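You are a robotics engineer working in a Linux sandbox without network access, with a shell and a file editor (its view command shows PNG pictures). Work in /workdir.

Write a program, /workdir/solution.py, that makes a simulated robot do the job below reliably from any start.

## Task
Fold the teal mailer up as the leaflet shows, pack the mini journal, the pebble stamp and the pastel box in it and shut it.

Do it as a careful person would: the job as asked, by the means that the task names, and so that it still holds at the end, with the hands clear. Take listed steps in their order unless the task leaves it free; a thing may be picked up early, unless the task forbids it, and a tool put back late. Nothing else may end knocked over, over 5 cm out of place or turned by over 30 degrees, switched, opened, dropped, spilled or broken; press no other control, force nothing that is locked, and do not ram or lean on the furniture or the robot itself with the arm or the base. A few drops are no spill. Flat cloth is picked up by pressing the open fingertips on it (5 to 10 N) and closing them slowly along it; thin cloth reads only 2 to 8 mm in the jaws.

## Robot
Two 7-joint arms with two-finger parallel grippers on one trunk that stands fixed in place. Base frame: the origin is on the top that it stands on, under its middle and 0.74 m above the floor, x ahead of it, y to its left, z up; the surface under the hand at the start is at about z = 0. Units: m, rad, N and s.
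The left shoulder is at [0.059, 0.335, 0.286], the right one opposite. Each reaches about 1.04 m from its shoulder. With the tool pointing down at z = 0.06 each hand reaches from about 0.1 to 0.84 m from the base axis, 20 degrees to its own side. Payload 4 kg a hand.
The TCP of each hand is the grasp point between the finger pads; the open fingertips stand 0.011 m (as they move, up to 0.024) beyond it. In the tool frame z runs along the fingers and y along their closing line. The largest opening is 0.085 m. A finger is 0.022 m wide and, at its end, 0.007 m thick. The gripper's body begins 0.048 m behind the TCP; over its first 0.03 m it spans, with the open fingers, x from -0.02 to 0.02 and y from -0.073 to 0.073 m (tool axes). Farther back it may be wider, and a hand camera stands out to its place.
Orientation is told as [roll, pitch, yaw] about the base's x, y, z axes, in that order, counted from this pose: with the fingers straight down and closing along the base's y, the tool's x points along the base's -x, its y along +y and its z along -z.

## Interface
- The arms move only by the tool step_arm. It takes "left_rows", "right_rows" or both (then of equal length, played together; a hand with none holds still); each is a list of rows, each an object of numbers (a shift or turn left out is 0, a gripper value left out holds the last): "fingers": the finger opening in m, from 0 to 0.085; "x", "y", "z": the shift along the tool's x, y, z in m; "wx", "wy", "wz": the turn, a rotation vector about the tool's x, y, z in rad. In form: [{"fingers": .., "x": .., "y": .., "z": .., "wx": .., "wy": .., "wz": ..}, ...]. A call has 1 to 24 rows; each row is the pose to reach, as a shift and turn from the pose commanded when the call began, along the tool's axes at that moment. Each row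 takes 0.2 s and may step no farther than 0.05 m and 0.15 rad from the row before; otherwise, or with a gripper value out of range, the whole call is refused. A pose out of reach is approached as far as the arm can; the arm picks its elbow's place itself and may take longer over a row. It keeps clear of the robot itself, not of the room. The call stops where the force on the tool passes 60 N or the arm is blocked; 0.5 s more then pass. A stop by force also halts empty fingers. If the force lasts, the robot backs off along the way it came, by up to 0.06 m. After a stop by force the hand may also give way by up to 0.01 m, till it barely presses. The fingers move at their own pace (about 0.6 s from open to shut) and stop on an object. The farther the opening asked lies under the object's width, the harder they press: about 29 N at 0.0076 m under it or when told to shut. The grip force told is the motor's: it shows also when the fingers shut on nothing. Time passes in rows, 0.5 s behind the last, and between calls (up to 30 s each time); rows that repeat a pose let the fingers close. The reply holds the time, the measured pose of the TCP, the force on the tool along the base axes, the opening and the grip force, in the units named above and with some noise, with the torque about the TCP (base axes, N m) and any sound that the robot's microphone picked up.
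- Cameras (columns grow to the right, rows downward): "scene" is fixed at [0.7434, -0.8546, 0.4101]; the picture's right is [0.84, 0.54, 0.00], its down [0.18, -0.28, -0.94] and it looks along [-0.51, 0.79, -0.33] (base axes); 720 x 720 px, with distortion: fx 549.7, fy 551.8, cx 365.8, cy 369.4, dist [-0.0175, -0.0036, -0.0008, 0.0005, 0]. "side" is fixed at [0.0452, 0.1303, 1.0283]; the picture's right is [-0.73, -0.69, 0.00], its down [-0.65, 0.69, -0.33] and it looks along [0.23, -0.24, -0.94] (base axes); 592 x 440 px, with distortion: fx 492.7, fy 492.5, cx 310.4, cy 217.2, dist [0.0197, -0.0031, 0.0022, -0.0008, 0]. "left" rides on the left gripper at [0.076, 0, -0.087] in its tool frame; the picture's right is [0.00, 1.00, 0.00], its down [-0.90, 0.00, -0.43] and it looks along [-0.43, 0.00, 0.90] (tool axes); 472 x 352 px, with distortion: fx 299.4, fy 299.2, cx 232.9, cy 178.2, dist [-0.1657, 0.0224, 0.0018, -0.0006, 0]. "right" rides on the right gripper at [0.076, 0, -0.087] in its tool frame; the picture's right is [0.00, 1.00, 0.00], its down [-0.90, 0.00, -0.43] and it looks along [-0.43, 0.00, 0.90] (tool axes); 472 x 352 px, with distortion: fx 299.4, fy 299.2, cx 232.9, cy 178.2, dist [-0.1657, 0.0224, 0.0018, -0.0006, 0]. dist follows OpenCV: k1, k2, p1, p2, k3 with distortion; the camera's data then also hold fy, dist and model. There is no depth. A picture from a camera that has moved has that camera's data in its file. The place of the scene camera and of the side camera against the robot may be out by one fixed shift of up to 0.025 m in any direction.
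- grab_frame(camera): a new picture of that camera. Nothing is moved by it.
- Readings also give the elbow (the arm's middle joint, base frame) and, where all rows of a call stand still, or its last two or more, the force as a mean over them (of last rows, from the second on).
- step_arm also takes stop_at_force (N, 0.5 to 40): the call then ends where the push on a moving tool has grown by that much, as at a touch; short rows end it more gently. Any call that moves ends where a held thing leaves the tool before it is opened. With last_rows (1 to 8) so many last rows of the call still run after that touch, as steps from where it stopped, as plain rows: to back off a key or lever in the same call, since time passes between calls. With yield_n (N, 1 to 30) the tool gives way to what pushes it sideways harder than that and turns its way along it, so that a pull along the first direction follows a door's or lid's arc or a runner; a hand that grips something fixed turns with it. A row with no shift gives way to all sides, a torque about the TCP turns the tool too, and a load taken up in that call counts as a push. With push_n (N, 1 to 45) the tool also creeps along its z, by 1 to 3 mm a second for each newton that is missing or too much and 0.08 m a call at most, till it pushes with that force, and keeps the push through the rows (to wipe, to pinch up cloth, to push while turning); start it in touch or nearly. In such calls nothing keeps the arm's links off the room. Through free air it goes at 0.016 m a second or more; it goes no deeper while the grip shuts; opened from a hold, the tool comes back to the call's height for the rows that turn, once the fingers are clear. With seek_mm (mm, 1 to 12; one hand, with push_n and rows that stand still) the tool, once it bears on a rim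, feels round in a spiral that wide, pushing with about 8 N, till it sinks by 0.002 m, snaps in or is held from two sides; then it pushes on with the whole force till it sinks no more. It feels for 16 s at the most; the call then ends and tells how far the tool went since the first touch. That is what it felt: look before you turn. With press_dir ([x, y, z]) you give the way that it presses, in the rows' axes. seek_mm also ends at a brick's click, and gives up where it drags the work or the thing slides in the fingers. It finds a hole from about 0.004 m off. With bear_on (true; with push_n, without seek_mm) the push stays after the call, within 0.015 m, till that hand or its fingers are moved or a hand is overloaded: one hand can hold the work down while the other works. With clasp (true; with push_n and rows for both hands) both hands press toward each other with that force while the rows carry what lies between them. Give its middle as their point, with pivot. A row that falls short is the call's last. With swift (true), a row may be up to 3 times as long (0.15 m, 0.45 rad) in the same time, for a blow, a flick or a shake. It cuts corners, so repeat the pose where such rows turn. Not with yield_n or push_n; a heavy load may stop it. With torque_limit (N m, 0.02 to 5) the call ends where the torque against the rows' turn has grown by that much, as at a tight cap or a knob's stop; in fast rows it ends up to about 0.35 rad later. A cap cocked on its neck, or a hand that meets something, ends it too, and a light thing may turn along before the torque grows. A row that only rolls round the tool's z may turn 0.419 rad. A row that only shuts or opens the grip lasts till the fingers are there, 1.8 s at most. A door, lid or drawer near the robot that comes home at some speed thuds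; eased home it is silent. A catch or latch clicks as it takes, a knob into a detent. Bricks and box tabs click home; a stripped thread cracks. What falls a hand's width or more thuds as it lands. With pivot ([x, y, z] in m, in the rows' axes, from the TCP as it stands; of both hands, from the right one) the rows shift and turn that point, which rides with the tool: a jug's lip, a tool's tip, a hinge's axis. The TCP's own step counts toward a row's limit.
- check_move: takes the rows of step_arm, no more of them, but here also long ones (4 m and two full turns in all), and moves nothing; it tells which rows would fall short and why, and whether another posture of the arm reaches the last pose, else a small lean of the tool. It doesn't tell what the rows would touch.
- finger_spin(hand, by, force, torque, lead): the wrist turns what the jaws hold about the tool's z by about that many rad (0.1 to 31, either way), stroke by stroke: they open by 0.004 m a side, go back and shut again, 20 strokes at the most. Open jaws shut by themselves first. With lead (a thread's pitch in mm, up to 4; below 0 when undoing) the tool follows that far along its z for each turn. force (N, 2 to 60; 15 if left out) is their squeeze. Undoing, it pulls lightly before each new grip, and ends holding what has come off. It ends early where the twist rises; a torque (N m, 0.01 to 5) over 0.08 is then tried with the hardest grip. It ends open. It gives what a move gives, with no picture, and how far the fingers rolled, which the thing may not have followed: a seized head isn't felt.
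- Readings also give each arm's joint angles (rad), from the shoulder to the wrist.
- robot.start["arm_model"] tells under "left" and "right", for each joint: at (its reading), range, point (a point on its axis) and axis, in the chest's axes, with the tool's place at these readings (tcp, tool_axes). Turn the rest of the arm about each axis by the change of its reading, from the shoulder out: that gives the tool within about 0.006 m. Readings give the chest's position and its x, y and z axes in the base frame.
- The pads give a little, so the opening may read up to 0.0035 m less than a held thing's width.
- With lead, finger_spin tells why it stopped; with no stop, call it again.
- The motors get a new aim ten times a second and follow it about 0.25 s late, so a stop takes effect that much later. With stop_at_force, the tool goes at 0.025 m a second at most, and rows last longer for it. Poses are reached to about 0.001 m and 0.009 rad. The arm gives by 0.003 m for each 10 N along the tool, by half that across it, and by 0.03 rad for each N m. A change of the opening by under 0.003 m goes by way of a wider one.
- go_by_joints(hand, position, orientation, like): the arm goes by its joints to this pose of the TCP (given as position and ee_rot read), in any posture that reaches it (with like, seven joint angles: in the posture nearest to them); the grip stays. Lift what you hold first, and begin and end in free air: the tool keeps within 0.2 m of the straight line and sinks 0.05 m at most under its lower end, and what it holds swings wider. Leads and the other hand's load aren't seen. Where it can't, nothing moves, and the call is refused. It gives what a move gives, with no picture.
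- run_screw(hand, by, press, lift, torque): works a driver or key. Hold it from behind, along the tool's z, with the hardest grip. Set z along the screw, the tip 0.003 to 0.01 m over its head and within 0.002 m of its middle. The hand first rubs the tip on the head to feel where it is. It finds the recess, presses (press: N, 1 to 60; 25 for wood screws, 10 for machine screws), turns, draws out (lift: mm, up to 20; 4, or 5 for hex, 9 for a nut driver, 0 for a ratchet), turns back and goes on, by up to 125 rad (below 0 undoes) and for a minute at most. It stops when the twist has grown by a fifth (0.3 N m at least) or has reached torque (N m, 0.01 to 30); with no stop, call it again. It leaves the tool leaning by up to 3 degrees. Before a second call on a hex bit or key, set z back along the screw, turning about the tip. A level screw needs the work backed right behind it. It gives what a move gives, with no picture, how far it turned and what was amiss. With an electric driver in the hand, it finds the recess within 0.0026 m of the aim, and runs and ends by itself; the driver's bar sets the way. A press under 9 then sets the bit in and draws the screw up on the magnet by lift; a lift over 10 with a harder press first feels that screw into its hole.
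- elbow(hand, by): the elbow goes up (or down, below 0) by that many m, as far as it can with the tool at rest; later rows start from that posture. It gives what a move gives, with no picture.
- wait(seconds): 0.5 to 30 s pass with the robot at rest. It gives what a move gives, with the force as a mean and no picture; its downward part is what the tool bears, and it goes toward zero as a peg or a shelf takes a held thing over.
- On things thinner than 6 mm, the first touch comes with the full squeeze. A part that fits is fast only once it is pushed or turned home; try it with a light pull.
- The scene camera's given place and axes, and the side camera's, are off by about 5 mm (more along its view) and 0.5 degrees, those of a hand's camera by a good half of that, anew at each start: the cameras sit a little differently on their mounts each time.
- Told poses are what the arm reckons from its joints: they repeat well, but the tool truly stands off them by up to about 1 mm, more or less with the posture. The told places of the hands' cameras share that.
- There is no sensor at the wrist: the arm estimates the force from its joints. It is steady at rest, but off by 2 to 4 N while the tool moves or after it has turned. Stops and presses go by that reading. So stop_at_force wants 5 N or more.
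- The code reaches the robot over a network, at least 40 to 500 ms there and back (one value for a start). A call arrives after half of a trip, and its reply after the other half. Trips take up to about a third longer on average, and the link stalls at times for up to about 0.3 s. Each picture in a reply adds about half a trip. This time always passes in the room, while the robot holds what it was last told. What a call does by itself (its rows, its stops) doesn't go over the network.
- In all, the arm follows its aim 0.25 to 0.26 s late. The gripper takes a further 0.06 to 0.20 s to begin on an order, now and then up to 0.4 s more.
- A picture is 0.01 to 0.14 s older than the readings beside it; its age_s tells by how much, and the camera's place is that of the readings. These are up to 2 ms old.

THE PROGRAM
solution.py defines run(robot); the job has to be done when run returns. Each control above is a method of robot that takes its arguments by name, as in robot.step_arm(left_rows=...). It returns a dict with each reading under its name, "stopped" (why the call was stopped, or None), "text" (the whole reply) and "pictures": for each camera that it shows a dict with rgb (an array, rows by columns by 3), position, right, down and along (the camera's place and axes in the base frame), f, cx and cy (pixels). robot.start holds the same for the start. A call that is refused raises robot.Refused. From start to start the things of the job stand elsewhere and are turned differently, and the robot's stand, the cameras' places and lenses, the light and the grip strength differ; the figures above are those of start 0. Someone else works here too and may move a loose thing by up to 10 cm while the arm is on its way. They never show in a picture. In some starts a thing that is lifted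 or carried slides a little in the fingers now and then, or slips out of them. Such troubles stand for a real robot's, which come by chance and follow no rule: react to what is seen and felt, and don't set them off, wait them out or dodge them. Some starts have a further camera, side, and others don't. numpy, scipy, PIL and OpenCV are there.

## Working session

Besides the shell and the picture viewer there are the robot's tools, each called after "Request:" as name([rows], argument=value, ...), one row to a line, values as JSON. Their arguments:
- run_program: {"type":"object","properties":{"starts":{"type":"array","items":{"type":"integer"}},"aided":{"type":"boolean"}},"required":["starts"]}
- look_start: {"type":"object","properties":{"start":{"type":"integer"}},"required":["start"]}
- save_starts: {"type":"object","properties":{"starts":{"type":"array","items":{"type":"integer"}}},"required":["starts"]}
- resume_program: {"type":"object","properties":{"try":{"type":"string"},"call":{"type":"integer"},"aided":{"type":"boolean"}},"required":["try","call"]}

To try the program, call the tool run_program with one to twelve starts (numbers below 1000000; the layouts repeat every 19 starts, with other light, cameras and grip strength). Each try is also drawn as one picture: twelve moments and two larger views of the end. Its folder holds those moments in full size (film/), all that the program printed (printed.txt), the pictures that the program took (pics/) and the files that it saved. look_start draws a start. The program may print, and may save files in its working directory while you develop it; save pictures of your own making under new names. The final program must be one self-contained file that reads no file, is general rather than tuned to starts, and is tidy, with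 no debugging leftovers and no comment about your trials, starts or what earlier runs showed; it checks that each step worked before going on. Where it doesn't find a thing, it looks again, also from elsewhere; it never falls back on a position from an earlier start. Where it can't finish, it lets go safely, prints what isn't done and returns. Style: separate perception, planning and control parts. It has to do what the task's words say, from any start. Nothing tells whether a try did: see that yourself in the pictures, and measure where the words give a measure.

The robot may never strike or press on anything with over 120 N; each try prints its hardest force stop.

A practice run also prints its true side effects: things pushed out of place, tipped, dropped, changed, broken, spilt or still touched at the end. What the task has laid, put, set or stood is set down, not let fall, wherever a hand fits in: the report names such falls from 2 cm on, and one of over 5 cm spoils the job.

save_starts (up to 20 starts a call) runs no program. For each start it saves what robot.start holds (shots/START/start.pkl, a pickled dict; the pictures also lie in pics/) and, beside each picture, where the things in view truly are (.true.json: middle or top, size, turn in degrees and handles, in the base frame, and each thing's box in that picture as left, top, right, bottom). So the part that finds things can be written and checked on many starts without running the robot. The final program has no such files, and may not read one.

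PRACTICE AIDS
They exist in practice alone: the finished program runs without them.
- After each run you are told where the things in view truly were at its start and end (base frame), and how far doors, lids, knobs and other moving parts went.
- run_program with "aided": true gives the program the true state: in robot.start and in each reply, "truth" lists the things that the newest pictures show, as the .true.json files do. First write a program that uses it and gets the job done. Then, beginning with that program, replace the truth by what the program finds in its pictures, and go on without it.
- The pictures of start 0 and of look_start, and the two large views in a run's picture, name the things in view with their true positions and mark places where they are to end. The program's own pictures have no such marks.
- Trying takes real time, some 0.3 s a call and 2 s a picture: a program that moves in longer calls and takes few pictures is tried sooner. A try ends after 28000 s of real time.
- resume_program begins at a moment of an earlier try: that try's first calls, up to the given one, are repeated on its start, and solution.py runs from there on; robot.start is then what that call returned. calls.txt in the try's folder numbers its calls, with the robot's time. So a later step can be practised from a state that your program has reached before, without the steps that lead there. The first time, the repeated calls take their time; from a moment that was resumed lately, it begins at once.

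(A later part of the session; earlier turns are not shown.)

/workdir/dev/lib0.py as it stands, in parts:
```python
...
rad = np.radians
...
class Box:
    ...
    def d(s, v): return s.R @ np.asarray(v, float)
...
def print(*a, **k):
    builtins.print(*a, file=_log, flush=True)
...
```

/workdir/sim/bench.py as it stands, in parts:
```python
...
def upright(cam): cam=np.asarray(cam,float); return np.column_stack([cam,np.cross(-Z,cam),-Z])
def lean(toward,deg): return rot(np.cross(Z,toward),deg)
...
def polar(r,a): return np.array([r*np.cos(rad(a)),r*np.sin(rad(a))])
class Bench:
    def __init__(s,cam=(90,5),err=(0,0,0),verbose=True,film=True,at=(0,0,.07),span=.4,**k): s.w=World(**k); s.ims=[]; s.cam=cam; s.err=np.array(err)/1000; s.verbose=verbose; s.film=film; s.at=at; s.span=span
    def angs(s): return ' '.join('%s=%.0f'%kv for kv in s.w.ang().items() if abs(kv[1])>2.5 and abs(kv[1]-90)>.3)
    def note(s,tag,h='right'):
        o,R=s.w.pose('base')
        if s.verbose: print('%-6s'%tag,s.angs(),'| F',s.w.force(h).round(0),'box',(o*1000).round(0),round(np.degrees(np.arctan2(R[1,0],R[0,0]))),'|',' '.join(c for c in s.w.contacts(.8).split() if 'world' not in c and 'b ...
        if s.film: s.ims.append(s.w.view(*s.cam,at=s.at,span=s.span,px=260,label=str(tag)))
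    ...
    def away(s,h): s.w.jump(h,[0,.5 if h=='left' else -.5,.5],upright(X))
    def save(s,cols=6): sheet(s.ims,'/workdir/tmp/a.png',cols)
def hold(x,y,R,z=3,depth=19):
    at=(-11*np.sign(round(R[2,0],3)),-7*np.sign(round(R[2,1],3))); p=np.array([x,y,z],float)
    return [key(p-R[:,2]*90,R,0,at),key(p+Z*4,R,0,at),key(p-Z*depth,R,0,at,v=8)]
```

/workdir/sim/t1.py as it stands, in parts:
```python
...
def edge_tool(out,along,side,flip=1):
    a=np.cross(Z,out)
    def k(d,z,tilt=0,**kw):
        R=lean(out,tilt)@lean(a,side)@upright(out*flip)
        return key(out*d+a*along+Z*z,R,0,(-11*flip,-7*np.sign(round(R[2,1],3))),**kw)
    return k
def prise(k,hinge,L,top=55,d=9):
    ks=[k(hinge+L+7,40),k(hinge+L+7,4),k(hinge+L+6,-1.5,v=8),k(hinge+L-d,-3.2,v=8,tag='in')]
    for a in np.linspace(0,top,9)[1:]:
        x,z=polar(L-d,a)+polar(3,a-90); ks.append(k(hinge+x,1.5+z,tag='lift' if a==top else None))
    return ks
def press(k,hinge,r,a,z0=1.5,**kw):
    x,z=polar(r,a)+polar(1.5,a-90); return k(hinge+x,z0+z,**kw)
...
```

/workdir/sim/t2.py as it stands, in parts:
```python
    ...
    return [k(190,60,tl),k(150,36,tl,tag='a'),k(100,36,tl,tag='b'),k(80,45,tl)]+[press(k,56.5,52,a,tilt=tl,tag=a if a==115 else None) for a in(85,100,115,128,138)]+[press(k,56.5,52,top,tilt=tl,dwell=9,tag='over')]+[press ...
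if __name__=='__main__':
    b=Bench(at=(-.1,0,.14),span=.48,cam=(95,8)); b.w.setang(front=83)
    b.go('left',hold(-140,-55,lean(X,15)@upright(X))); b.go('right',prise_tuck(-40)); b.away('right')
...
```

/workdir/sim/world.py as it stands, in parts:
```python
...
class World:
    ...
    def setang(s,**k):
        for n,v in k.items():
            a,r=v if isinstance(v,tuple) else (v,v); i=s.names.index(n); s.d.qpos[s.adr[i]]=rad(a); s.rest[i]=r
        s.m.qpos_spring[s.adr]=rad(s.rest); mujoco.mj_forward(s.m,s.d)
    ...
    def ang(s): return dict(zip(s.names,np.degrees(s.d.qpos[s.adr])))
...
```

View /workdir/tmp/a.png

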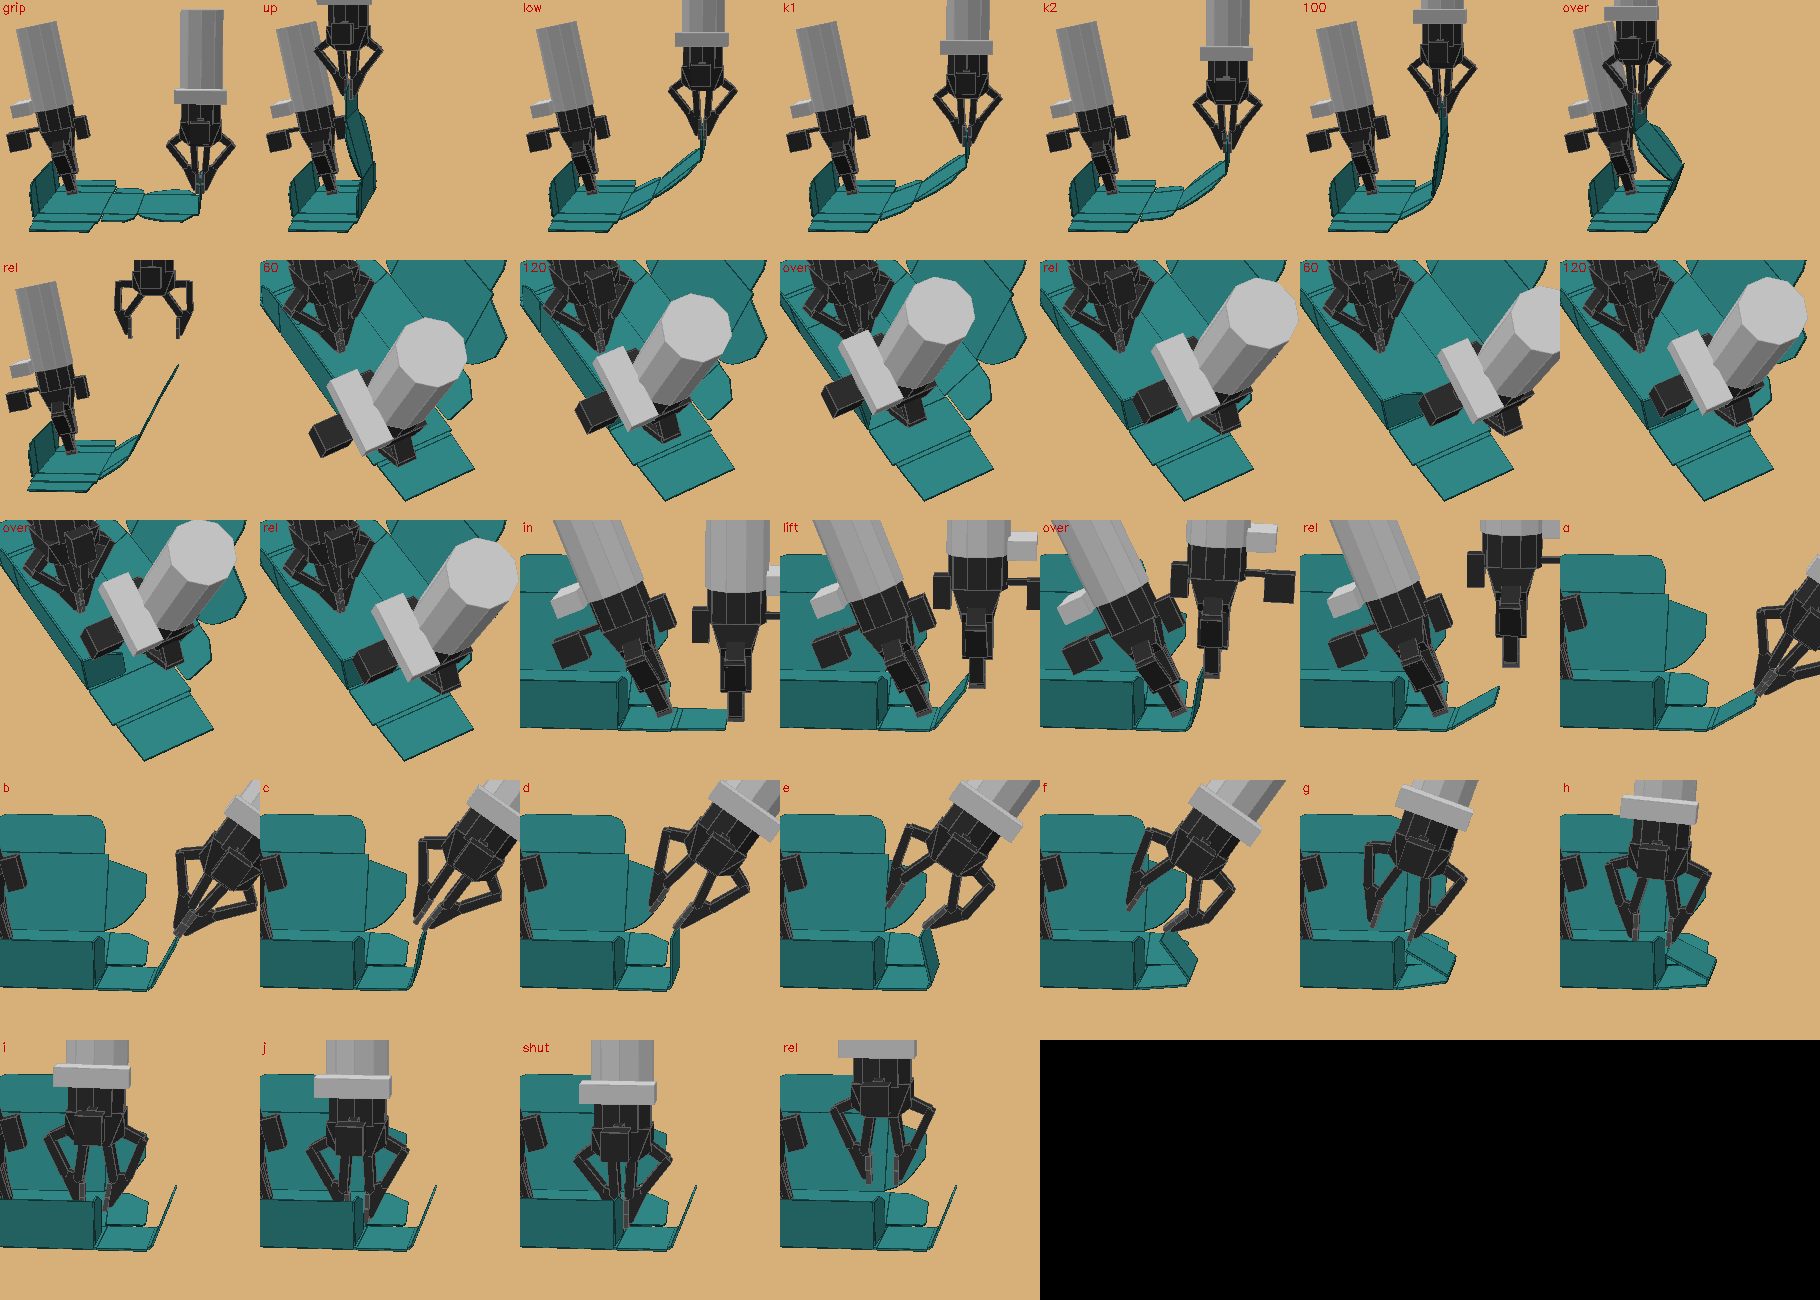

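```bash
cd /workdir/sim && cat > t3.py <<'E'
from t2 import *
def pull(y=0,cam=1,side=0,top=100):
    def k(x,z,tilt=0,w=0,**kw): return key([x,y,z],lean(X,tilt)@lean(Y,side)@upright(Y*cam),w,**kw)
    def c(a,give=0,**kw):
        x,z=polar(173+give,a); return k(-56.5-x,30+z,**kw)
    ks=[k(-243,75,w=80),k(-243,30,w=80),k(-231,30,w=25,v=5),k(-229.5,30,w=0,dwell=.6)]
    ks+=[c(a,min(5,a/10)) for a in np.linspace(0,top,9)[1:-1]]+[c(top,5,dwell=5,tag='up')]
    return ks+[c(85,2),c(70),c(70,w=80,dwell=.5),k(-135,235,w=80,tag='rel',dwell=.5)]
def over(along=-50,side=0,top=146,tl=35):
    k=edge_tool(-X,along,side)
    return [k(190,60,tl),k(150,25,tl,tag='a'),k(105,28,tl,tag='b'),k(80,45,tl)]+[press(k,56.5,52,a,tilt=tl,tag=a if a==115 else None) for a in(85,100,115,128,138)]+[press(k,56.5,52,top,tilt=tl,dwell=9,tag='over')]+[press(k,56.5,52,a,tilt=tl) for a in(125,100)]+[k(80,40,tl),k(120,25,tl),k(190,40,tl,tag='rel',dwell=.5)]
def ear(sx,sy,top=156,out=35,cam=1,fwd=0):
    R=lean(X,fwd)@lean(Y*sy,out)@upright(X*cam); z=16
    def k(x,y,z=z,**kw): return key([x*sx,y*sy,z],R,0,**kw)
    def c(a,r=38,**kw):
        n=np.array([np.cos(rad(a)),np.sin(rad(a))]); t=np.array([-n[1],n[0]]); p=np.array([58,95])+t*r+n*(1.5+11*abs(n[0])+8*abs(n[1])); return k(*p,**kw)
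    return [k(88,190,70),k(84,165),k(82,143),c(0,48),c(30,44)]+[c(a,tag=a if a in(60,120) else None) for a in(60,90,120,138)]+[c(top,dwell=8,tag='over'),c(120),k(20,110),k(20,135),k(20,160,70,tag='rel')]
def prise_side(sy,top=118,tl=20):
    k=edge_tool(Y*sy,0,0)
    return prise(k,164.7,63.8,d=10)+[press(k,164.7,52,a,tilt=tl*(a-55)/(top-55)) for a in(68,85,100)]+[press(k,164.7,52,top,tilt=tl,dwell=1,tag='over'),k(178,58,tl),k(225,58,tl),k(225,85,tl,tag='rel')]
def roll(sy,cam=1,side=0):
    def k(y,z,tilt,w,f=1,**kw):
        R=lean(Y*sy,tilt)@lean(X,side)@upright(X*cam); o=np.sign(R[1,1]*sy)
        return key([0,y*sy,z],R,w,(0,f*o*w/2),**kw)
    def c(a,w=0,**kw):
        y,z=polar(63,a)+polar(6.9,(a+90)/2); return k(98.2+y,1.5+z+28,0,w,0,**kw)
    ks=[k(182,80,0,80,0),k(182,30,0,80,0),k(168,34,0,25,0,v=5),c(0,dwell=.6,tag='grip')]+[c(a,tag=a if a==45 else None) for a in range(15,90,15)]+[c(93,dwell=4,tag='up'),c(75),c(60),c(60,w=50),k(135,135,0,50,0),k(185,135,15,0,tag='rel')]
    return ks+[k(180,70,35,20),k(160,45,35,30),k(135,45,35,35,tag='a'),k(115,48,35,42,tag='b'),k(100,52,35,50,tag='c'),
            k(100,50,15,45,tag='g'),k(100,40,0,38,tag='h'),k(100,25,0,26,tag='i'),k(100,15,0,20,tag='j'),k(96,15,0,0,dwell=1,tag='shut'),k(110,15,0,30),k(110,90,0,30,tag='rel')]
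if __name__=='__main__':
    b=Bench(at=(-.1,0,.14),span=.48,cam=(95,8)); b.w.setang(front=83,tuck=51)
    b.go('left',hold(28,-65,lean(X,12)@upright(X))); b.go('right',pull(30)); b.go('right',over()); b.away('right')
    b.cam=(5,12); b.at=(0,.13,.09); b.span=.33
    b.go('left',hold(0,112,lean(-Y,18)@upright(-Y))); b.go('right',prise_side(1)); b.away('right')
    b.cam=(10,60); b.at=(0,.1,.05)
    b.go('left',hold(5,-40,lean(-Y,15)@upright(-Y))); b.go('right',ear(1,1)); b.go('right',ear(-1,1))
    b.cam=(5,25); b.at=(0,.11,.07); b.span=.26
    b.go('right',roll(1)); b.save(8); print(b.w.sounds)
E
time python3 t3.py | sed 's/front=83//;s/box \[[-0-2. ]*\] -\?[01]//'
```

```text
up      back=89 lid=16 tuck=-14 | F [-2.  0. -4.]  | rapad-tuck:25 rbpad-tuck:27
rel     back=44 lid=5 | F [-0. -0.  0.]  | 
a       back=10 lid=38 tuck=46 | F [-4. -0.  4.]  | lid-rbspr:3 rBODY-tuck:5
b       back=30 lid=42 tuck=19 | F [0. 0. 1.]  | 
115     back=98 lid=10 tuck=15 | F [-6. -0.  4.]  | back-rapad:2 back-rbpad:5 lBODY-tuck:1
over    back=139 lid=-56 tuck=19 | F [-4.  0.  6.]  | back-rapad:2 back-rbpad:5
rel     back=79 lid=-45 tuck=18 | F [-0. -0.  0.]  | 
in      back=79 lid=-45 tuck=18 | F [ 0. 17.  5.] box [ 3.  1. -0.] 0 | lapad-owR:17 lbpad-owR:17 iwR-rapad:13 iwR-rbpad:13
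lift    back=79 lid=-45 tuck=18 topR=23 iwR=30 | F [0. 2. 2.] box [ 4. -1. -0.] 0 | lapad-owR:15 lbpad-owR:15 iwR-rapad:1 iwR-rbpad:1
over    back=79 lid=-44 tuck=18 topR=61 iwR=58 | F [-0.  1.  2.] box [ 5. -0. -0.] 1 | lapad-owR:22 lbpad-owR:22 iwR-rapad:2
rel     back=79 lid=-44 tuck=18 topR=26 iwR=25 | F [-0.  1.  1.] box [ 6. -0. -0.] 1 | lapad-owR:11 lbpad-owR:11
60     front=85 back=79 lid=-45 tuck=18 feR=18 topR=30 iwR=33 | F [11.  4.  4.] box [ 1. -1. -0.] 5 | feR-rapad:2 iwR-rbcpl:9
120    front=87 back=79 lid=-45 tuck=18 feR=79 topR=50 iwR=46 | F [ 9. 27.  5.] box [-7. -3. -0.] 10 | feR-rafol:28 iwR-rbcpl:7
over   front=93 back=79 lid=-45 tuck=18 feR=85 topR=26 iwR=25 | F [ 2. 20.  1.] box [ -3. -24.  -0.] 6 | feR-rafol:21
rel     back=79 lid=-45 tuck=18 feR=46 topR=26 iwR=25 | F [-0.  1.  2.] box [ -3. -24.  -0.] 6 | 
60      back=79 lid=-45 tuck=18 feR=46 topR=38 iwR=40 | F [-15.   8.   8.] box [  7. -27.   0.] 0 | iwR-raspr:7 iwR-rapad:1 iwR-rbpad:11
120     back=95 lid=-47 tuck=18 feR=46 beR=-12 owR=3 topR=53 iwR=46 | F [-18.  44.  19.] box [ 14. -36.  -0.] -6 | beR-rafol:42 iwR-rapad:8 iwR-rbpad:11
over   front=82 back=78 lid=-45 tuck=18 feR=47 beR=-29 owR=12 topR=58 iwR=51 | F [-7.  3.  1.] box [ 16. -65.  -0.] -6 | iwR-racpl:7 iwR-raspr:3
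rel     back=79 lid=-45 tuck=18 feR=46 beR=-16 topR=27 iwR=25 | F [0. 1. 2.] box [ 17. -63.  -0.] -7 | 
grip    back=79 lid=-45 tuck=18 feR=46 beR=-16 topR=26 iwR=25 | F [ 0. -0. -0.] box [ 17. -63.  -0.] -7 | 
45      back=79 lid=-45 tuck=18 feR=46 beR=-16 topR=26 iwR=25 | F [ 0. -1.  1.] box [ 17. -62.  -0.] -7 | 
up      back=79 lid=-45 tuck=18 feR=46 beR=-16 topR=26 iwR=25 | F [ 0. -0.  0.] box [ 17. -62.  -0.] -7 | 
rel     back=79 lid=-45 tuck=18 feR=46 beR=-16 topR=26 iwR=25 | F [0. 2. 0.] box [ 17. -62.  -0.] -7 | 
a       back=79 lid=-45 tuck=18 feR=46 beR=-16 topR=26 iwR=25 | F [-0. -1. -0.] box [ 17. -62.  -0.] -7 | 
b       back=79 lid=-45 tuck=18 feR=46 beR=-16 topR=32 iwR=30 | F [ 0. -1.  0.] box [ 17. -62.  -0.] -7 | 
c       back=79 lid=-45 tuck=18 feR=46 beR=-16 owR=5 topR=41 iwR=38 | F [-0. -0.  1.] box [ 17. -62.  -0.] -7 | iwR-rbpad:1
g       back=79 lid=-45 tuck=18 feR=46 beR=-16 owR=7 topR=50 iwR=46 | F [0. 1. 1.] box [ 17. -62.  -0.] -7 | iwR-rbpad:2
h       back=79 lid=-45 tuck=18 feR=46 beR=-16 topR=54 iwR=50 | F [1. 2. 1.] box [ 17. -62.  -0.] -7 | iwR-rbpad:2
i       back=79 lid=-45 tuck=18 feR=46 beR=-16 topR=58 iwR=55 | F [1. 2. 2.] box [ 17. -62.  -0.] -7 | iwR-rbpad:3
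j       back=79 lid=-45 tuck=18 feR=46 beR=-16 topR=48 iwR=67 | F [ 0.  4. 13.] box [ 17. -62.  -0.] -7 | iwR-rapad:3 iwR-rbpad:10
shut    back=79 lid=-45 tuck=18 feR=46 beR=-16 topR=38 iwR=64 | F [ 2.  7. 17.] box [ 17. -62.  -0.] -7 | iwR-rapad:22 iwR-rbpad:33
rel    front=82 back=79 lid=-45 tuck=18 feR=47 beR=-16 owR=14 topR=36 iwR=39 | F [0. 0. 1.] box [ 17. -63.  -0.] -7 | 
[]
real	0m9.353s
user	0m9.464s
sys	0m0.060s
```

View /workdir/tmp/a.png

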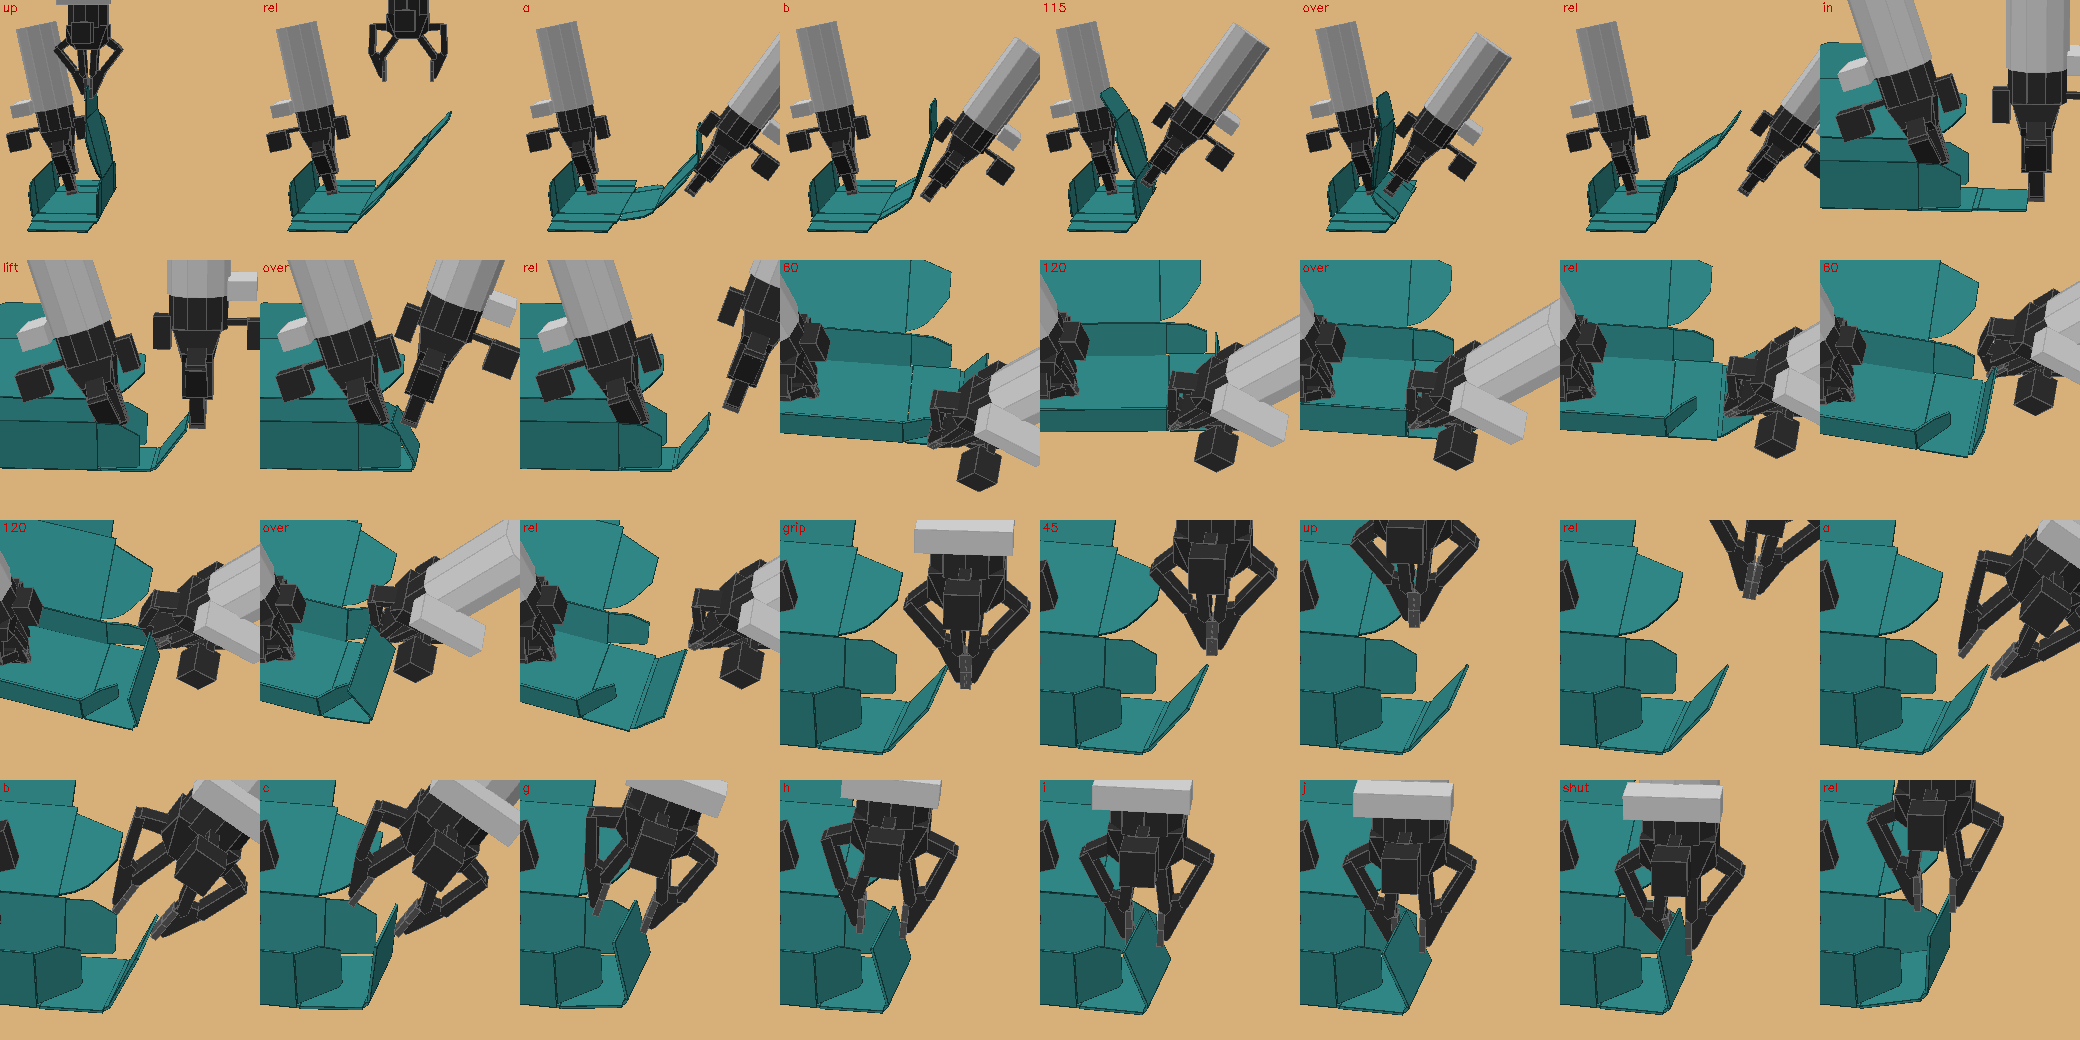

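```bash
cd /workdir/sim && python3 - <<'E'
s=open('t3.py').read()
s=s.replace("[k(190,60,tl),k(150,25,tl,tag='a')","[k(245,200),k(245,25),k(150,25,tl,tag='a')").replace("out=35,cam","out=25,cam")
a=s.index("    b.cam=(5,12)"); b=s.index("    b.cam=(10,60)"); c=s.index("    b.cam=(5,25)")
s=s[:a]+s[b:c].replace("b.at=(0,.1,.05)","b.at=(0,.1,.05); b.span=.33")+"    b.away('right')\n"+s[a:b].replace("hold(0,112,lean(-Y,18)","hold(0,128,lean(-Y,18)")+"    b.go('left',hold(5,-40,lean(-Y,15)@upright(-Y)))\n"+s[c:]
open('t3.py','w').write(s)
E
time python3 t3.py | sed 's/front=83//;s/box \[[-0-2. ]*\] -\?[01]//;s/lid=-4. tuck=.*\? fe/fe/'
```

```text
up      back=89 lid=16 tuck=-14 | F [-2.  0. -4.]  | rapad-tuck:25 rbpad-tuck:27
rel     back=44 lid=5 | F [-0. -0.  0.]  | 
a       back=22 lid=47 tuck=-69 | F [-5.  0.  5.]  | rBODY-tuck:11
b       lid=87 tuck=-66 | F [-3. -0.  7.]  | rBODY-tuck:13
115     back=38 lid=106 tuck=-66 | F [-29.   6.  17.] box [19. -2. -0.] -8 | lid-rapad:23 lid-rbpad:8 lBODY-tuck:10
over    back=14 lid=128 tuck=-65 | F [-17.   9.  18.] box [ 41. -12.  -0.] -20 | back-wingR:127 back-wingL:127 lid-rapad:23 lid-rbpad:3 lBODY-tuck:3
rel     back=11 lid=74 tuck=-62 | F [-0. -0.  0.] box [ 41. -12.  -0.] -20 | 
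60      back=11 lid=74 tuck=-62 | F [-1. -1. -0.] box [ 41. -12.  -0.] -20 | 
120     back=11 lid=74 tuck=-62 | F [-0. -1. -0.] box [ 41. -12.  -0.] -20 | 
over    back=11 lid=74 tuck=-62 | F [ 0. -0. -0.] box [ 41. -11.  -0.] -20 | 
rel     back=11 lid=74 tuck=-62 | F [-0.  1.  2.] box [ 41. -11.  -0.] -20 | 
60      back=14 lid=80 tuck=-62 | F [ 1. -0.  0.] box [ 41. -11.  -0.] -20 | 
120     back=18 lid=85 tuck=-62 wingR=7 | F [-10.  35.   8.] box [ 48. -21.  -0.] -25 | back-rapad:2 back-rbpad:23 rafol-wingR:1 rapad-wingR:3 beR-rbpad:13
over    back=18 lid=84 tuck=-62 wingR=6 | F [-6. 30.  5.] box [ 50. -46.  -0.] -22 | back-rapad:4 back-rbpad:25 lid-racpl:1 rapad-wingR:2 beR-rbpad:3
rel     back=11 lid=74 tuck=-62 | F [0. 1. 2.] box [ 51. -46.  -0.] -23 | 
in      back=9 lid=64 tuck=-62 wingR=-4 | F [-0.  4.  6.] box [ 51. -46.  15.] -22 | 
lift    back=9 lid=64 tuck=-62 wingR=-4 | F [ 0. -0.  0.] box [ 51. -46.  15.] -22 | 
over    back=9 lid=64 tuck=-62 wingR=-3 | F [-0.  3.  3.] box [ 51. -46.  15.] -22 | lBODY-rBODY:2 lbspr-rapad:2
rel     back=9 lid=64 tuck=-62 wingR=-4 | F [0. 1. 1.] box [ 51. -46.  15.] -22 | 
grip    lid=81 tuck=-62 wingR=4 | F [-1.  2. 10.] box [ 52. -46.  -0.] -22 | raspr-wingR:11
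45      back=10 lid=74 tuck=-62 | F [ 0. -1.  1.] box [ 52. -46.  -0.] -22 | 
up      back=10 lid=67 tuck=-62 wingR=10 | F [-0. -0.  0.] box [ 52. -46.  -0.] -22 | 
rel     back=10 lid=67 tuck=-62 wingR=10 | F [0. 2. 0.] box [ 52. -46.  -0.] -22 | 
a       lid=61 tuck=-62 wingR=35 | F [2. 2. 0.] box [ 52. -46.  -0.] -22 | rapad-wingR:3
b       lid=60 tuck=-62 wingR=66 | F [2. 1. 3.] box [ 52. -46.  -0.] -22 | rafol-wingR:3 rapad-wingR:4
c       back=5 lid=59 tuck=-62 wingR=95 | F [ 1.  1. -0.] box [ 52. -46.  -0.] -22 | rapad-wingR:3
g       lid=71 tuck=-62 wingR=114 | F [2. 2. 2.] box [ 52. -46.  -0.] -22 | rapad-wingR:3
h       back=3 lid=63 tuck=-62 wingR=59 | F [-0. -0. -0.] box [ 52. -46.  -0.] -22 | 
i       back=10 lid=68 tuck=-62 wingR=58 | F [-0.  0. -1.] box [ 52. -46.  -0.] -22 | 
j       back=10 lid=68 tuck=-62 wingR=57 | F [ 0.  0. -1.] box [ 52. -46.  -0.] -22 | 
shut    back=5 lid=74 tuck=-62 wingR=67 | F [  1. -19.   0.] box [ 52. -44.  -0.] -22 | rapad-wingR:38 rbpad-wingR:20
rel     back=10 lid=67 tuck=-62 wingR=55 | F [-0.  0.  2.] box [ 52. -44.  -0.] -22 | 
[]
real	0m8.755s
user	0m8.897s
sys	0m0.036s
```

View /workdir/tmp/a.png

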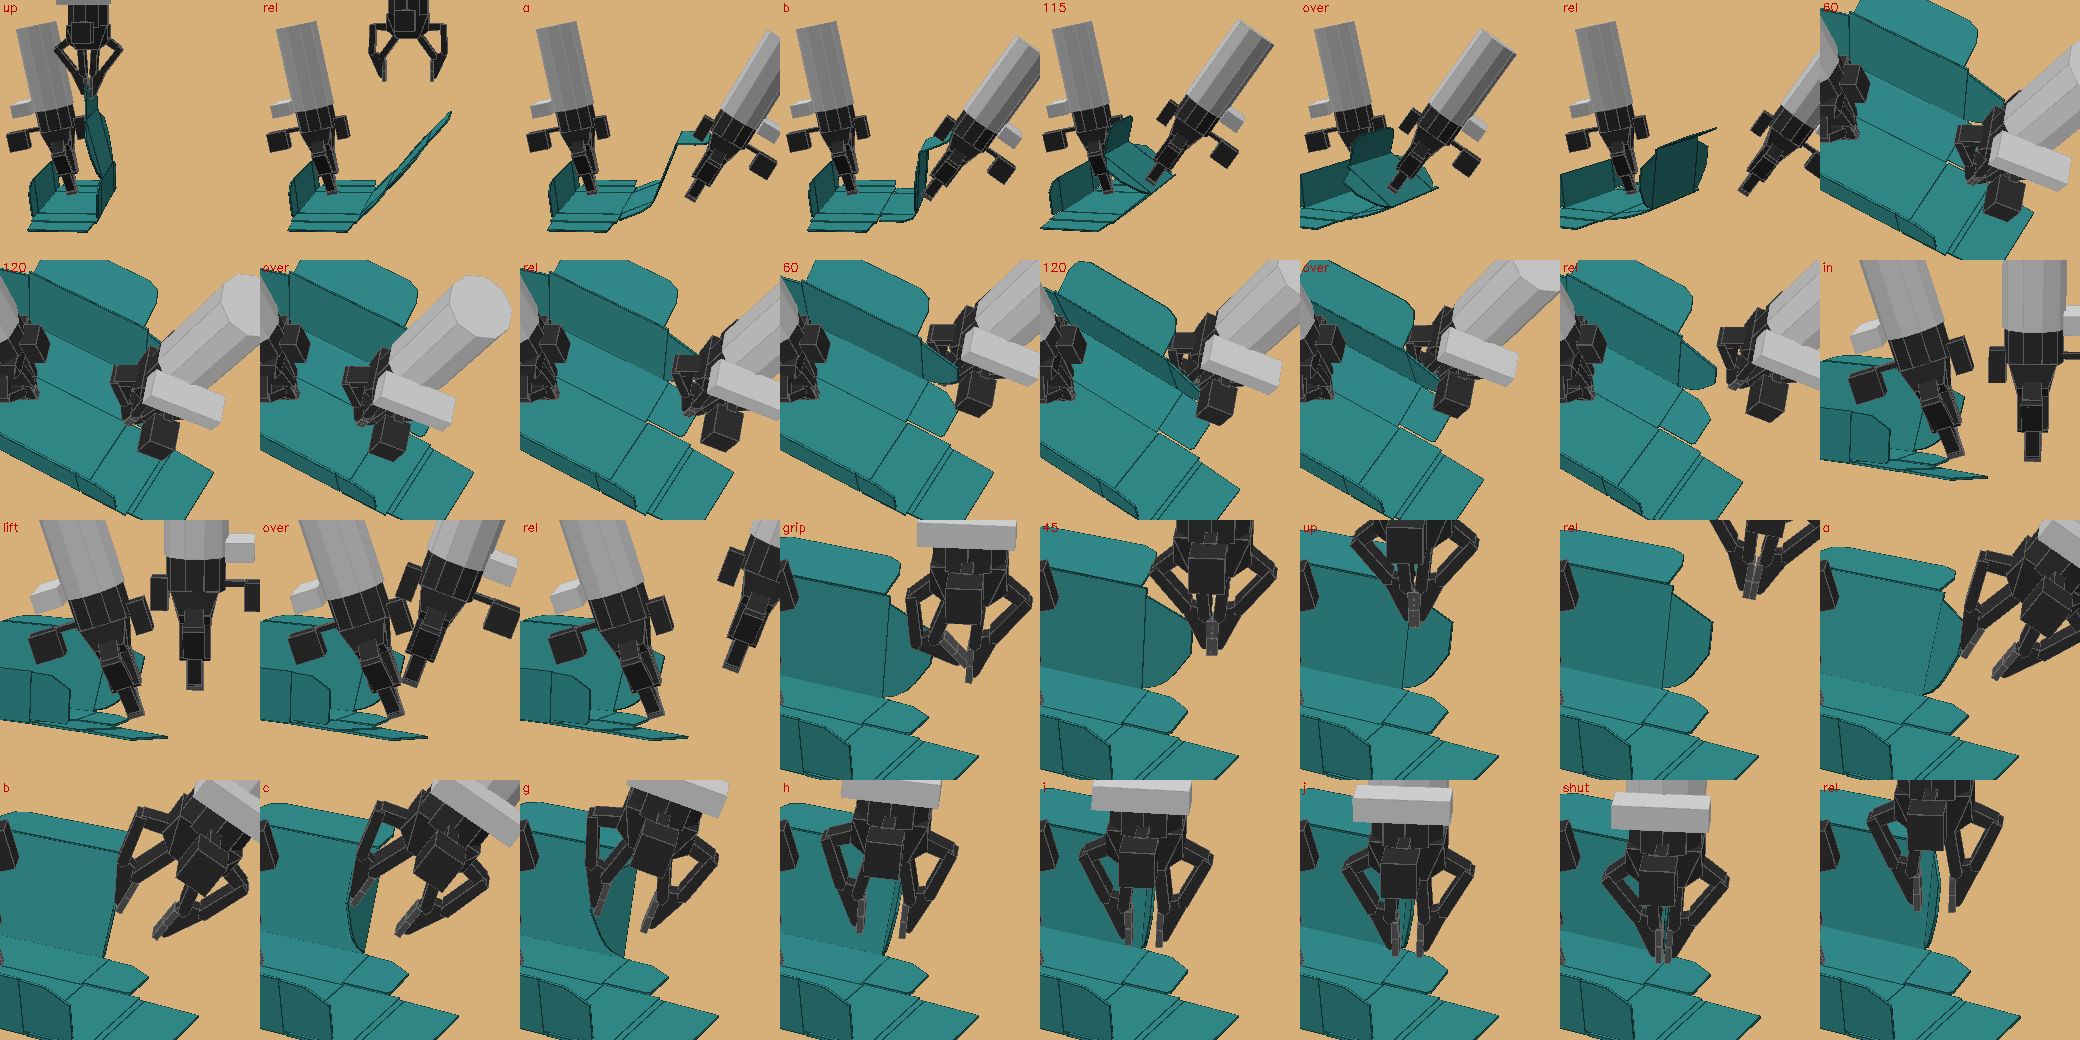

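```bash
cd /workdir/sim && python3 - <<'E'
s=open('t3.py').read()
s=s.replace("[k(245,200),k(245,25),k(150,25,tl,tag='a'),k(105,28,tl,tag='b'),k(80,45,tl)]","[k(275,200),k(262,100,10)]+[k(56.5+polar(202,a)[0],polar(202,a)[1],min(tl,a*.6),tag=a if a==80 else None) for a in(30,42,55,68,80)]+[k(82,150,tl),k(82,110,tl,tag='a'),k(92,70,tl),k(98,35,tl,tag='b'),k(78,45,tl)]")
s=s.replace("k(120,25,tl),k(190,40,tl,tag='rel',dwell=.5)","k(120,25,tl+10),k(200,25,tl+10,tag='rel',dwell=.5)")
open('t3.py','w').write(s)
s=open('bench.py').read()
s=s.replace("px=260","px=200")
s=s.replace("    def angs(s): return ' '.join('%s=%.0f'%kv for kv in s.w.ang().items() if abs(kv[1])>2.5 and abs(kv[1]-90)>.3)",
"""    def angs(s):
        A=s.w.ang(); old=s.__dict__.setdefault('old',{}); ch={k:v for k,v in A.items() if abs(v-old.get(k,0))>1.5}; old.update(ch)
        return ' '.join('%s=%.0f'%kv for kv in ch.items())""")
s=s.replace("'box',(o*1000).round(0),round(np.degrees(np.arctan2(R[1,0],R[0,0]))),","*(['box',(o*1000).round(0),round(np.degrees(np.arctan2(R[1,0],R[0,0])))] if mv else []),").replace("        if s.verbose:","        mv=np.linalg.norm(o-s.__dict__.get('o',0))>.0015; s.o=o if mv else s.__dict__.get('o',0)\n        if s.verbose:")
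open('bench.py','w').write(s)
E
time python3 t3.py
```

```text
up     front=83 back=89 lid=16 tuck=-14 | F [-2.  0. -4.] | rapad-tuck:25 rbpad-tuck:27
rel    back=44 lid=5 tuck=-2 | F [-0. -0.  0.] | 
80     back=63 lid=18 tuck=1 | F [ 1. -0.  0.] | 
a      back=68 lid=20 tuck=-1 | F [-1.  0. -0.] | lid-rbpad:3
b      back=59 lid=16 | F [-1.  0. -1.] | 
115    back=100 lid=8 | F [-4. -0.  1.] | back-rapad:1 back-rbpad:4
over   back=139 lid=-56 | F [-4.  0.  6.] box [ 2.  0. -0.] -1 | back-rapad:2 back-rbpad:5
rel    back=79 lid=-45 | F [-0. -0. -0.] | 
60     front=89 feR=40 | F [-0.  0. -0.] | feR-rafol:1
120    front=91 feR=96 | F [ 1.  2. -1.] | feR-rafol:3
over   front=79 feR=145 | F [-2.  2.  0.] | feR-rapad:2
rel    front=83 feR=86 | F [0. 1. 2.] | 
60     back=87 beR=34 | F [1. 1. 0.] | beR-rafol:1
120    back=91 beR=98 | F [-1.  3. -1.] | beR-rafol:4
over   back=74 beR=151 | F [2. 2. 0.] | beR-rapad:2
rel    back=79 beR=90 | F [-0.  1.  2.] | 
in      | F [-0. 15.  5.] | lapad-owR:15 lbpad-owR:15 iwR-rapad:5 iwR-rbpad:6
lift   topR=25 iwR=28 | F [-0.  2.  2.] box [ 2. -1. -0.] 0 | lapad-owR:15 lbpad-owR:15 iwR-rapad:2 iwR-rbpad:3
over   topR=61 iwR=51 | F [-1.  7.  4.] | lapad-owR:18 lbpad-owR:19 iwR-laspr:2 iwR-lbspr:2 iwR-rapad:4 iwR-rbpad:4
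rel    topR=28 iwR=22 | F [0. 1. 1.] | lapad-owR:15 lbpad-owR:16
grip   owR=4 topR=43 iwR=43 | F [ 0. -2.  0.] | iwR-rapad:30 iwR-rbpad:28
45     owR=37 topR=27 iwR=25 | F [-0. -4. -3.] | iwR-rapad:30 iwR-rbpad:27
up     feR=89 owR=88 topR=17 iwR=-15 | F [-0.  2. -4.] | iwR-rapad:27 iwR-rbpad:30
rel    feR=86 owR=46 topR=27 iwR=-2 | F [0. 2. 0.] | 
a      owR=67 topR=40 iwR=7 | F [-0.  1.  4.] | iwR-rapad:4
b      feR=89 owR=88 topR=36 iwR=5 | F [-0.  0.  1.] | iwR-rapad:2
c      feR=93 beR=95 owR=90 topR=46 iwR=15 | F [-0.  1.  2.] | 
g      feR=89 beR=91 owR=88 topR=58 iwR=40 | F [-0.  1.  2.] | owR-rbpad:1 iwR-rapad:2
h      iwR=67 | F [-0.  1.  5.] | beR-topR:4 beR-iwR:9 iwR-rapad:4
i      feR=91 iwR=94 | F [ 0.  3. 10.] | feR-topR:1 beR-topR:32 beR-iwR:30 owR-rbpad:9 iwR-rapad:6
j      feR=89 beR=90 iwR=107 | F [-0. -1. 11.] | feR-owR:2 feR-topR:5 feR-iwR:9 beR-topR:90 beR-iwR:60 owR-rbpad:8 iwR-rapad:8
shut   front=86 back=86 owR=89 topR=74 | F [-1. -3. 11.] | feR-owR:1 feR-topR:2 feR-iwR:8 beR-topR:6 beR-iwR:9 owR-rbpad:30 iwR-rapad:29
rel    topR=90 iwR=90 | F [0. 0. 2.] | feR-topR:9 beR-topR:11
['click']
real	0m7.603s
user	0m7.759s
sys	0m0.036s
```

```bash
cd /workdir/sim && cat > t4.py <<'E'
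from t3 import *
def erect(b,lid=-40,**k):
    b.w.setang(front=(88,82),back=(88,80),lid=lid,**{p+n:(90,r) for n in'RL' for p,r in(('fe',87),('be',87),('ow',48),('top',42),('iw',42))},**k); b.w.d.eq_active[:]=1
def wing(sy,cam=1,tl=40,gap=24):
    R=lean(Y*sy,tl)@upright(Y*sy*cam); o=np.sign(R[0,1])
    def k(x,y,z,w,f,**kw): return key([x,y*sy,z],R,w,(0,f*o*w/2),**kw)
    return [k(-135,190,130,0,1),k(-130,116,88,0,1),k(-90,116,100,0,1,tag='a'),k(-55,116,112,0,1,tag='b'),k(-58,108,118,15,-1,tag='c'),k(-58,92,122,30,-1,tag='d'),k(-58,70,125,34,-1,tag='e'),k(-58,52,126,30,-1,tag='f'),k(-58,36,126,gap,-1,dwell=9,tag='over'),
            k(-58,55,126,38,-1),k(-58,85,126,42,-1),k(-58,130,150,42,-1,tag='rel')]
def shut(y=0,cam=1,side=0):
    def k(x,z,tilt,w,f=0,**kw):
        R=lean(X,tilt)@lean(Y,side)@upright(Y*cam); return key([x,y,z],R,w,(0,f*np.sign(R[0,1])*w/2),**kw)
    def P(L,T,r,n=0): return np.array([-58,64.5])+polar(110,90-L)+polar(r,90-L-T)+polar(n,180-L-T)
    ks=[k(-70,250,0,80),k(-70,205,0,80),k(*P(0,0,30),0,0,dwell=.8,tag='grip')]+[k(*P(-50*t,90*t,30),40*t,0) for t in(.33,.66)]+[k(*P(-50,90,30),40,0,tag='crease'),k(*P(-15,45,30),30,0),k(*P(-15,45,30),30,60),k(*P(-15,45,70),30,60),k(-110,240,10,0,tag='rel')]
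    ks+=[k(-105,185,0,0),k(*P(0,42,36,5),0,0,tag='a')]+[k(*P(L,T,36,1.5),t,w,1,tag=L) for L,T,t,w in((20,52,0,10),(40,66,0,30),(52,85,5,50),(57,100,12,60),(61,109,18,60),(66,109,20,58),(71,107,20,58))]
    return ks+[k(-3,76,10,70,-1,tag='down'),k(10,69,0,70,-1),k(25,61,0,60,-1,dwell=8,tag='press'),k(25,130,0,60,-1,dwell=2,tag='rel')]
if __name__=='__main__':
    b=Bench(at=(-.04,0.05,.13),span=.28,cam=(-25,55)); erect(b)
    b.go('left',hold(15,-96,lean(-Y,25)@upright(-Y),66,14)); b.go('right',wing(1)); b.away('right'); b.film=False
    b.go('left',hold(15,96,lean(Y,25)@upright(Y),66,14)); b.go('right',wing(-1)); b.away('right'); b.film=True; b.cam=(-85,8)
    b.go('left',hold(15,109,lean(Y,25)@upright(Y),62,14)); b.go('right',shut(-20,-1)); b.save(8)
E
time python3 t4.py | sed 's/l.pad-top.:[0-9]*//g'
```

```text
a      front=88 back=88 lid=-31 feR=90 beR=90 owR=90 topR=90 iwR=90 wingR=24 feL=90 beL=90 owL=90 topL=90 iwL=90 | F [0. 1. 0.] | feR-topR:8 feL-topL:8 rafol-wingR:1 beR-topR:9 beL-topL:9  
b      lid=-16 wingR=39 | F [ 0.  0. -0.] | feR-topR:8 feL-topL:8 beR-topR:9 beL-topL:9  
c      lid=-6 wingR=45 | F [-1.  2. -1.] box [0. 0. 3.] 0 | feR-topR:8 feL-topL:8 rapad-wingR:3 beR-topR:9 beL-topL:9  
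d      lid=4 wingR=60 | F [-1.  2. -0.] box [2. 1. 7.] -1 | feR-topR:8 feL-topL:8 rapad-wingR:4 beR-topR:9 beL-topL:9  
e      lid=6 wingR=88 | F [-2.  4. -0.] box [ 2.  1. 11.] -1 | feR-topR:8 feL-topL:8 rapad-wingR:5 beR-topR:8 beL-topL:9  
f      lid=2 wingR=107 | F [-1.  6. -0.] box [ 2.  0. 15.] -1 | feR-topR:8 feL-topL:8 rapad-wingR:6 beR-topR:8 beL-topL:9  
over   lid=-5 wingR=59 | F [-0.  0. -0.] box [ 17. -72.  -0.] -8 | feR-topR:8 feL-topL:8 beR-topR:8 beL-topL:8
rel    lid=-7 | F [0. 1. 1.] | feR-topR:8 feL-topL:8 beR-topR:8 beL-topL:8
a      lid=-3 | F [1. 0. 0.] box [ 30. -74.   0.] -2 | feR-topR:8 feL-topL:8 beR-topR:9 beL-topL:9
b       | F [ 1. -0.  0.] box [ 50. -73.   4.] 7 | feR-topR:8 feL-topL:8 beR-topR:8 beL-topL:8
c       | F [0. 0. 0.] box [ 60. -75.   9.] 13 | feR-topR:8 feL-topL:8 beR-topR:8 beL-topL:8
d       | F [0. 1. 0.] box [ 65. -77.   1.] 15 | feR-topR:8 feL-topL:8 beR-topR:8 beL-topL:8
e      lid=-0 | F [0. 1. 0.] box [ 67. -77.   1.] 16 | feR-topR:8 feL-topL:8 beR-topR:8 beL-topL:8
f       | F [-0.  1.  0.] box [ 67. -77.   3.] 16 | feR-topR:8 feL-topL:8 beR-topR:8 beL-topL:8
over    | F [-0. -0. -0.] | feR-topR:8 feL-topL:8 beR-topR:8 beL-topL:8
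rel    tuck=2 | F [-0. -1.  1.] box [ 65. -79.   1.] 17 | feR-topR:8 feL-topL:8 beR-topR:8 beL-topL:8
grip   lid=-7 tuck=-0 | F [ 0. -0.  0.] | feR-topR:8 feL-topL:8 beR-topR:8 beL-topL:8
crease lid=-9 | F [-0.  0. -1.] box [ 66. -83.  -0.] 19 | feR-topR:8 feL-topL:8 beR-topR:9 beL-topL:9
rel    lid=-7 | F [-1. -0.  0.] box [ 65. -85.  -0.] 20 | feR-topR:8 feL-topL:8 beR-topR:9 beL-topL:9
a       | F [ 1. -0.  0.] | feR-topR:8 feL-topL:8 beR-topR:9 beL-topL:9
20      | F [ 1.  0. -1.] | feR-topR:8 feL-topL:8 beR-topR:9 beL-topL:9
40      | F [ 1.  0. -1.] | feR-topR:8 feL-topL:8 beR-topR:9 beL-topL:9
52      | F [ 0.  0. -1.] | feR-topR:8 feL-topL:8 beR-topR:9 beL-topL:9
57     lid=-10 wingR=54 | F [-0. -0. -1.] box [ 65. -85.   2.] 20 | feR-topR:8 feL-topL:8 beR-topR:9 beL-topL:9
61      | F [ 0. -0.  1.] box [ 65. -86.   3.] 20 | feR-topR:8 feL-topL:8 racpl-wingR:2 beR-topR:9 beL-topL:9
66      | F [ 0. -0. -0.] | feR-topR:8 feL-topL:8 beR-topR:9 beL-topL:9
71      | F [ 0. -0. -0.] box [ 65. -85.   1.] 20 | feR-topR:8 feL-topL:8 beR-topR:9 beL-topL:9
down    | F [ 0. -0.  0.] box [ 66. -84.   4.] 21 | feR-topR:8 feL-topL:8 beR-topR:9 beL-topL:9
press  lid=-7 wingR=58 | F [ 0.  0. -0.] box [ 66. -83.  -0.] 22 | feR-topR:8 feL-topL:8 beR-topR:9 beL-topL:9
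rel     | F [ 0. -0.  0.] | feR-topR:8 feL-topL:8 beR-topR:9 beL-topL:9
real	0m4.022s
user	0m4.094s
sys	0m0.048s
```

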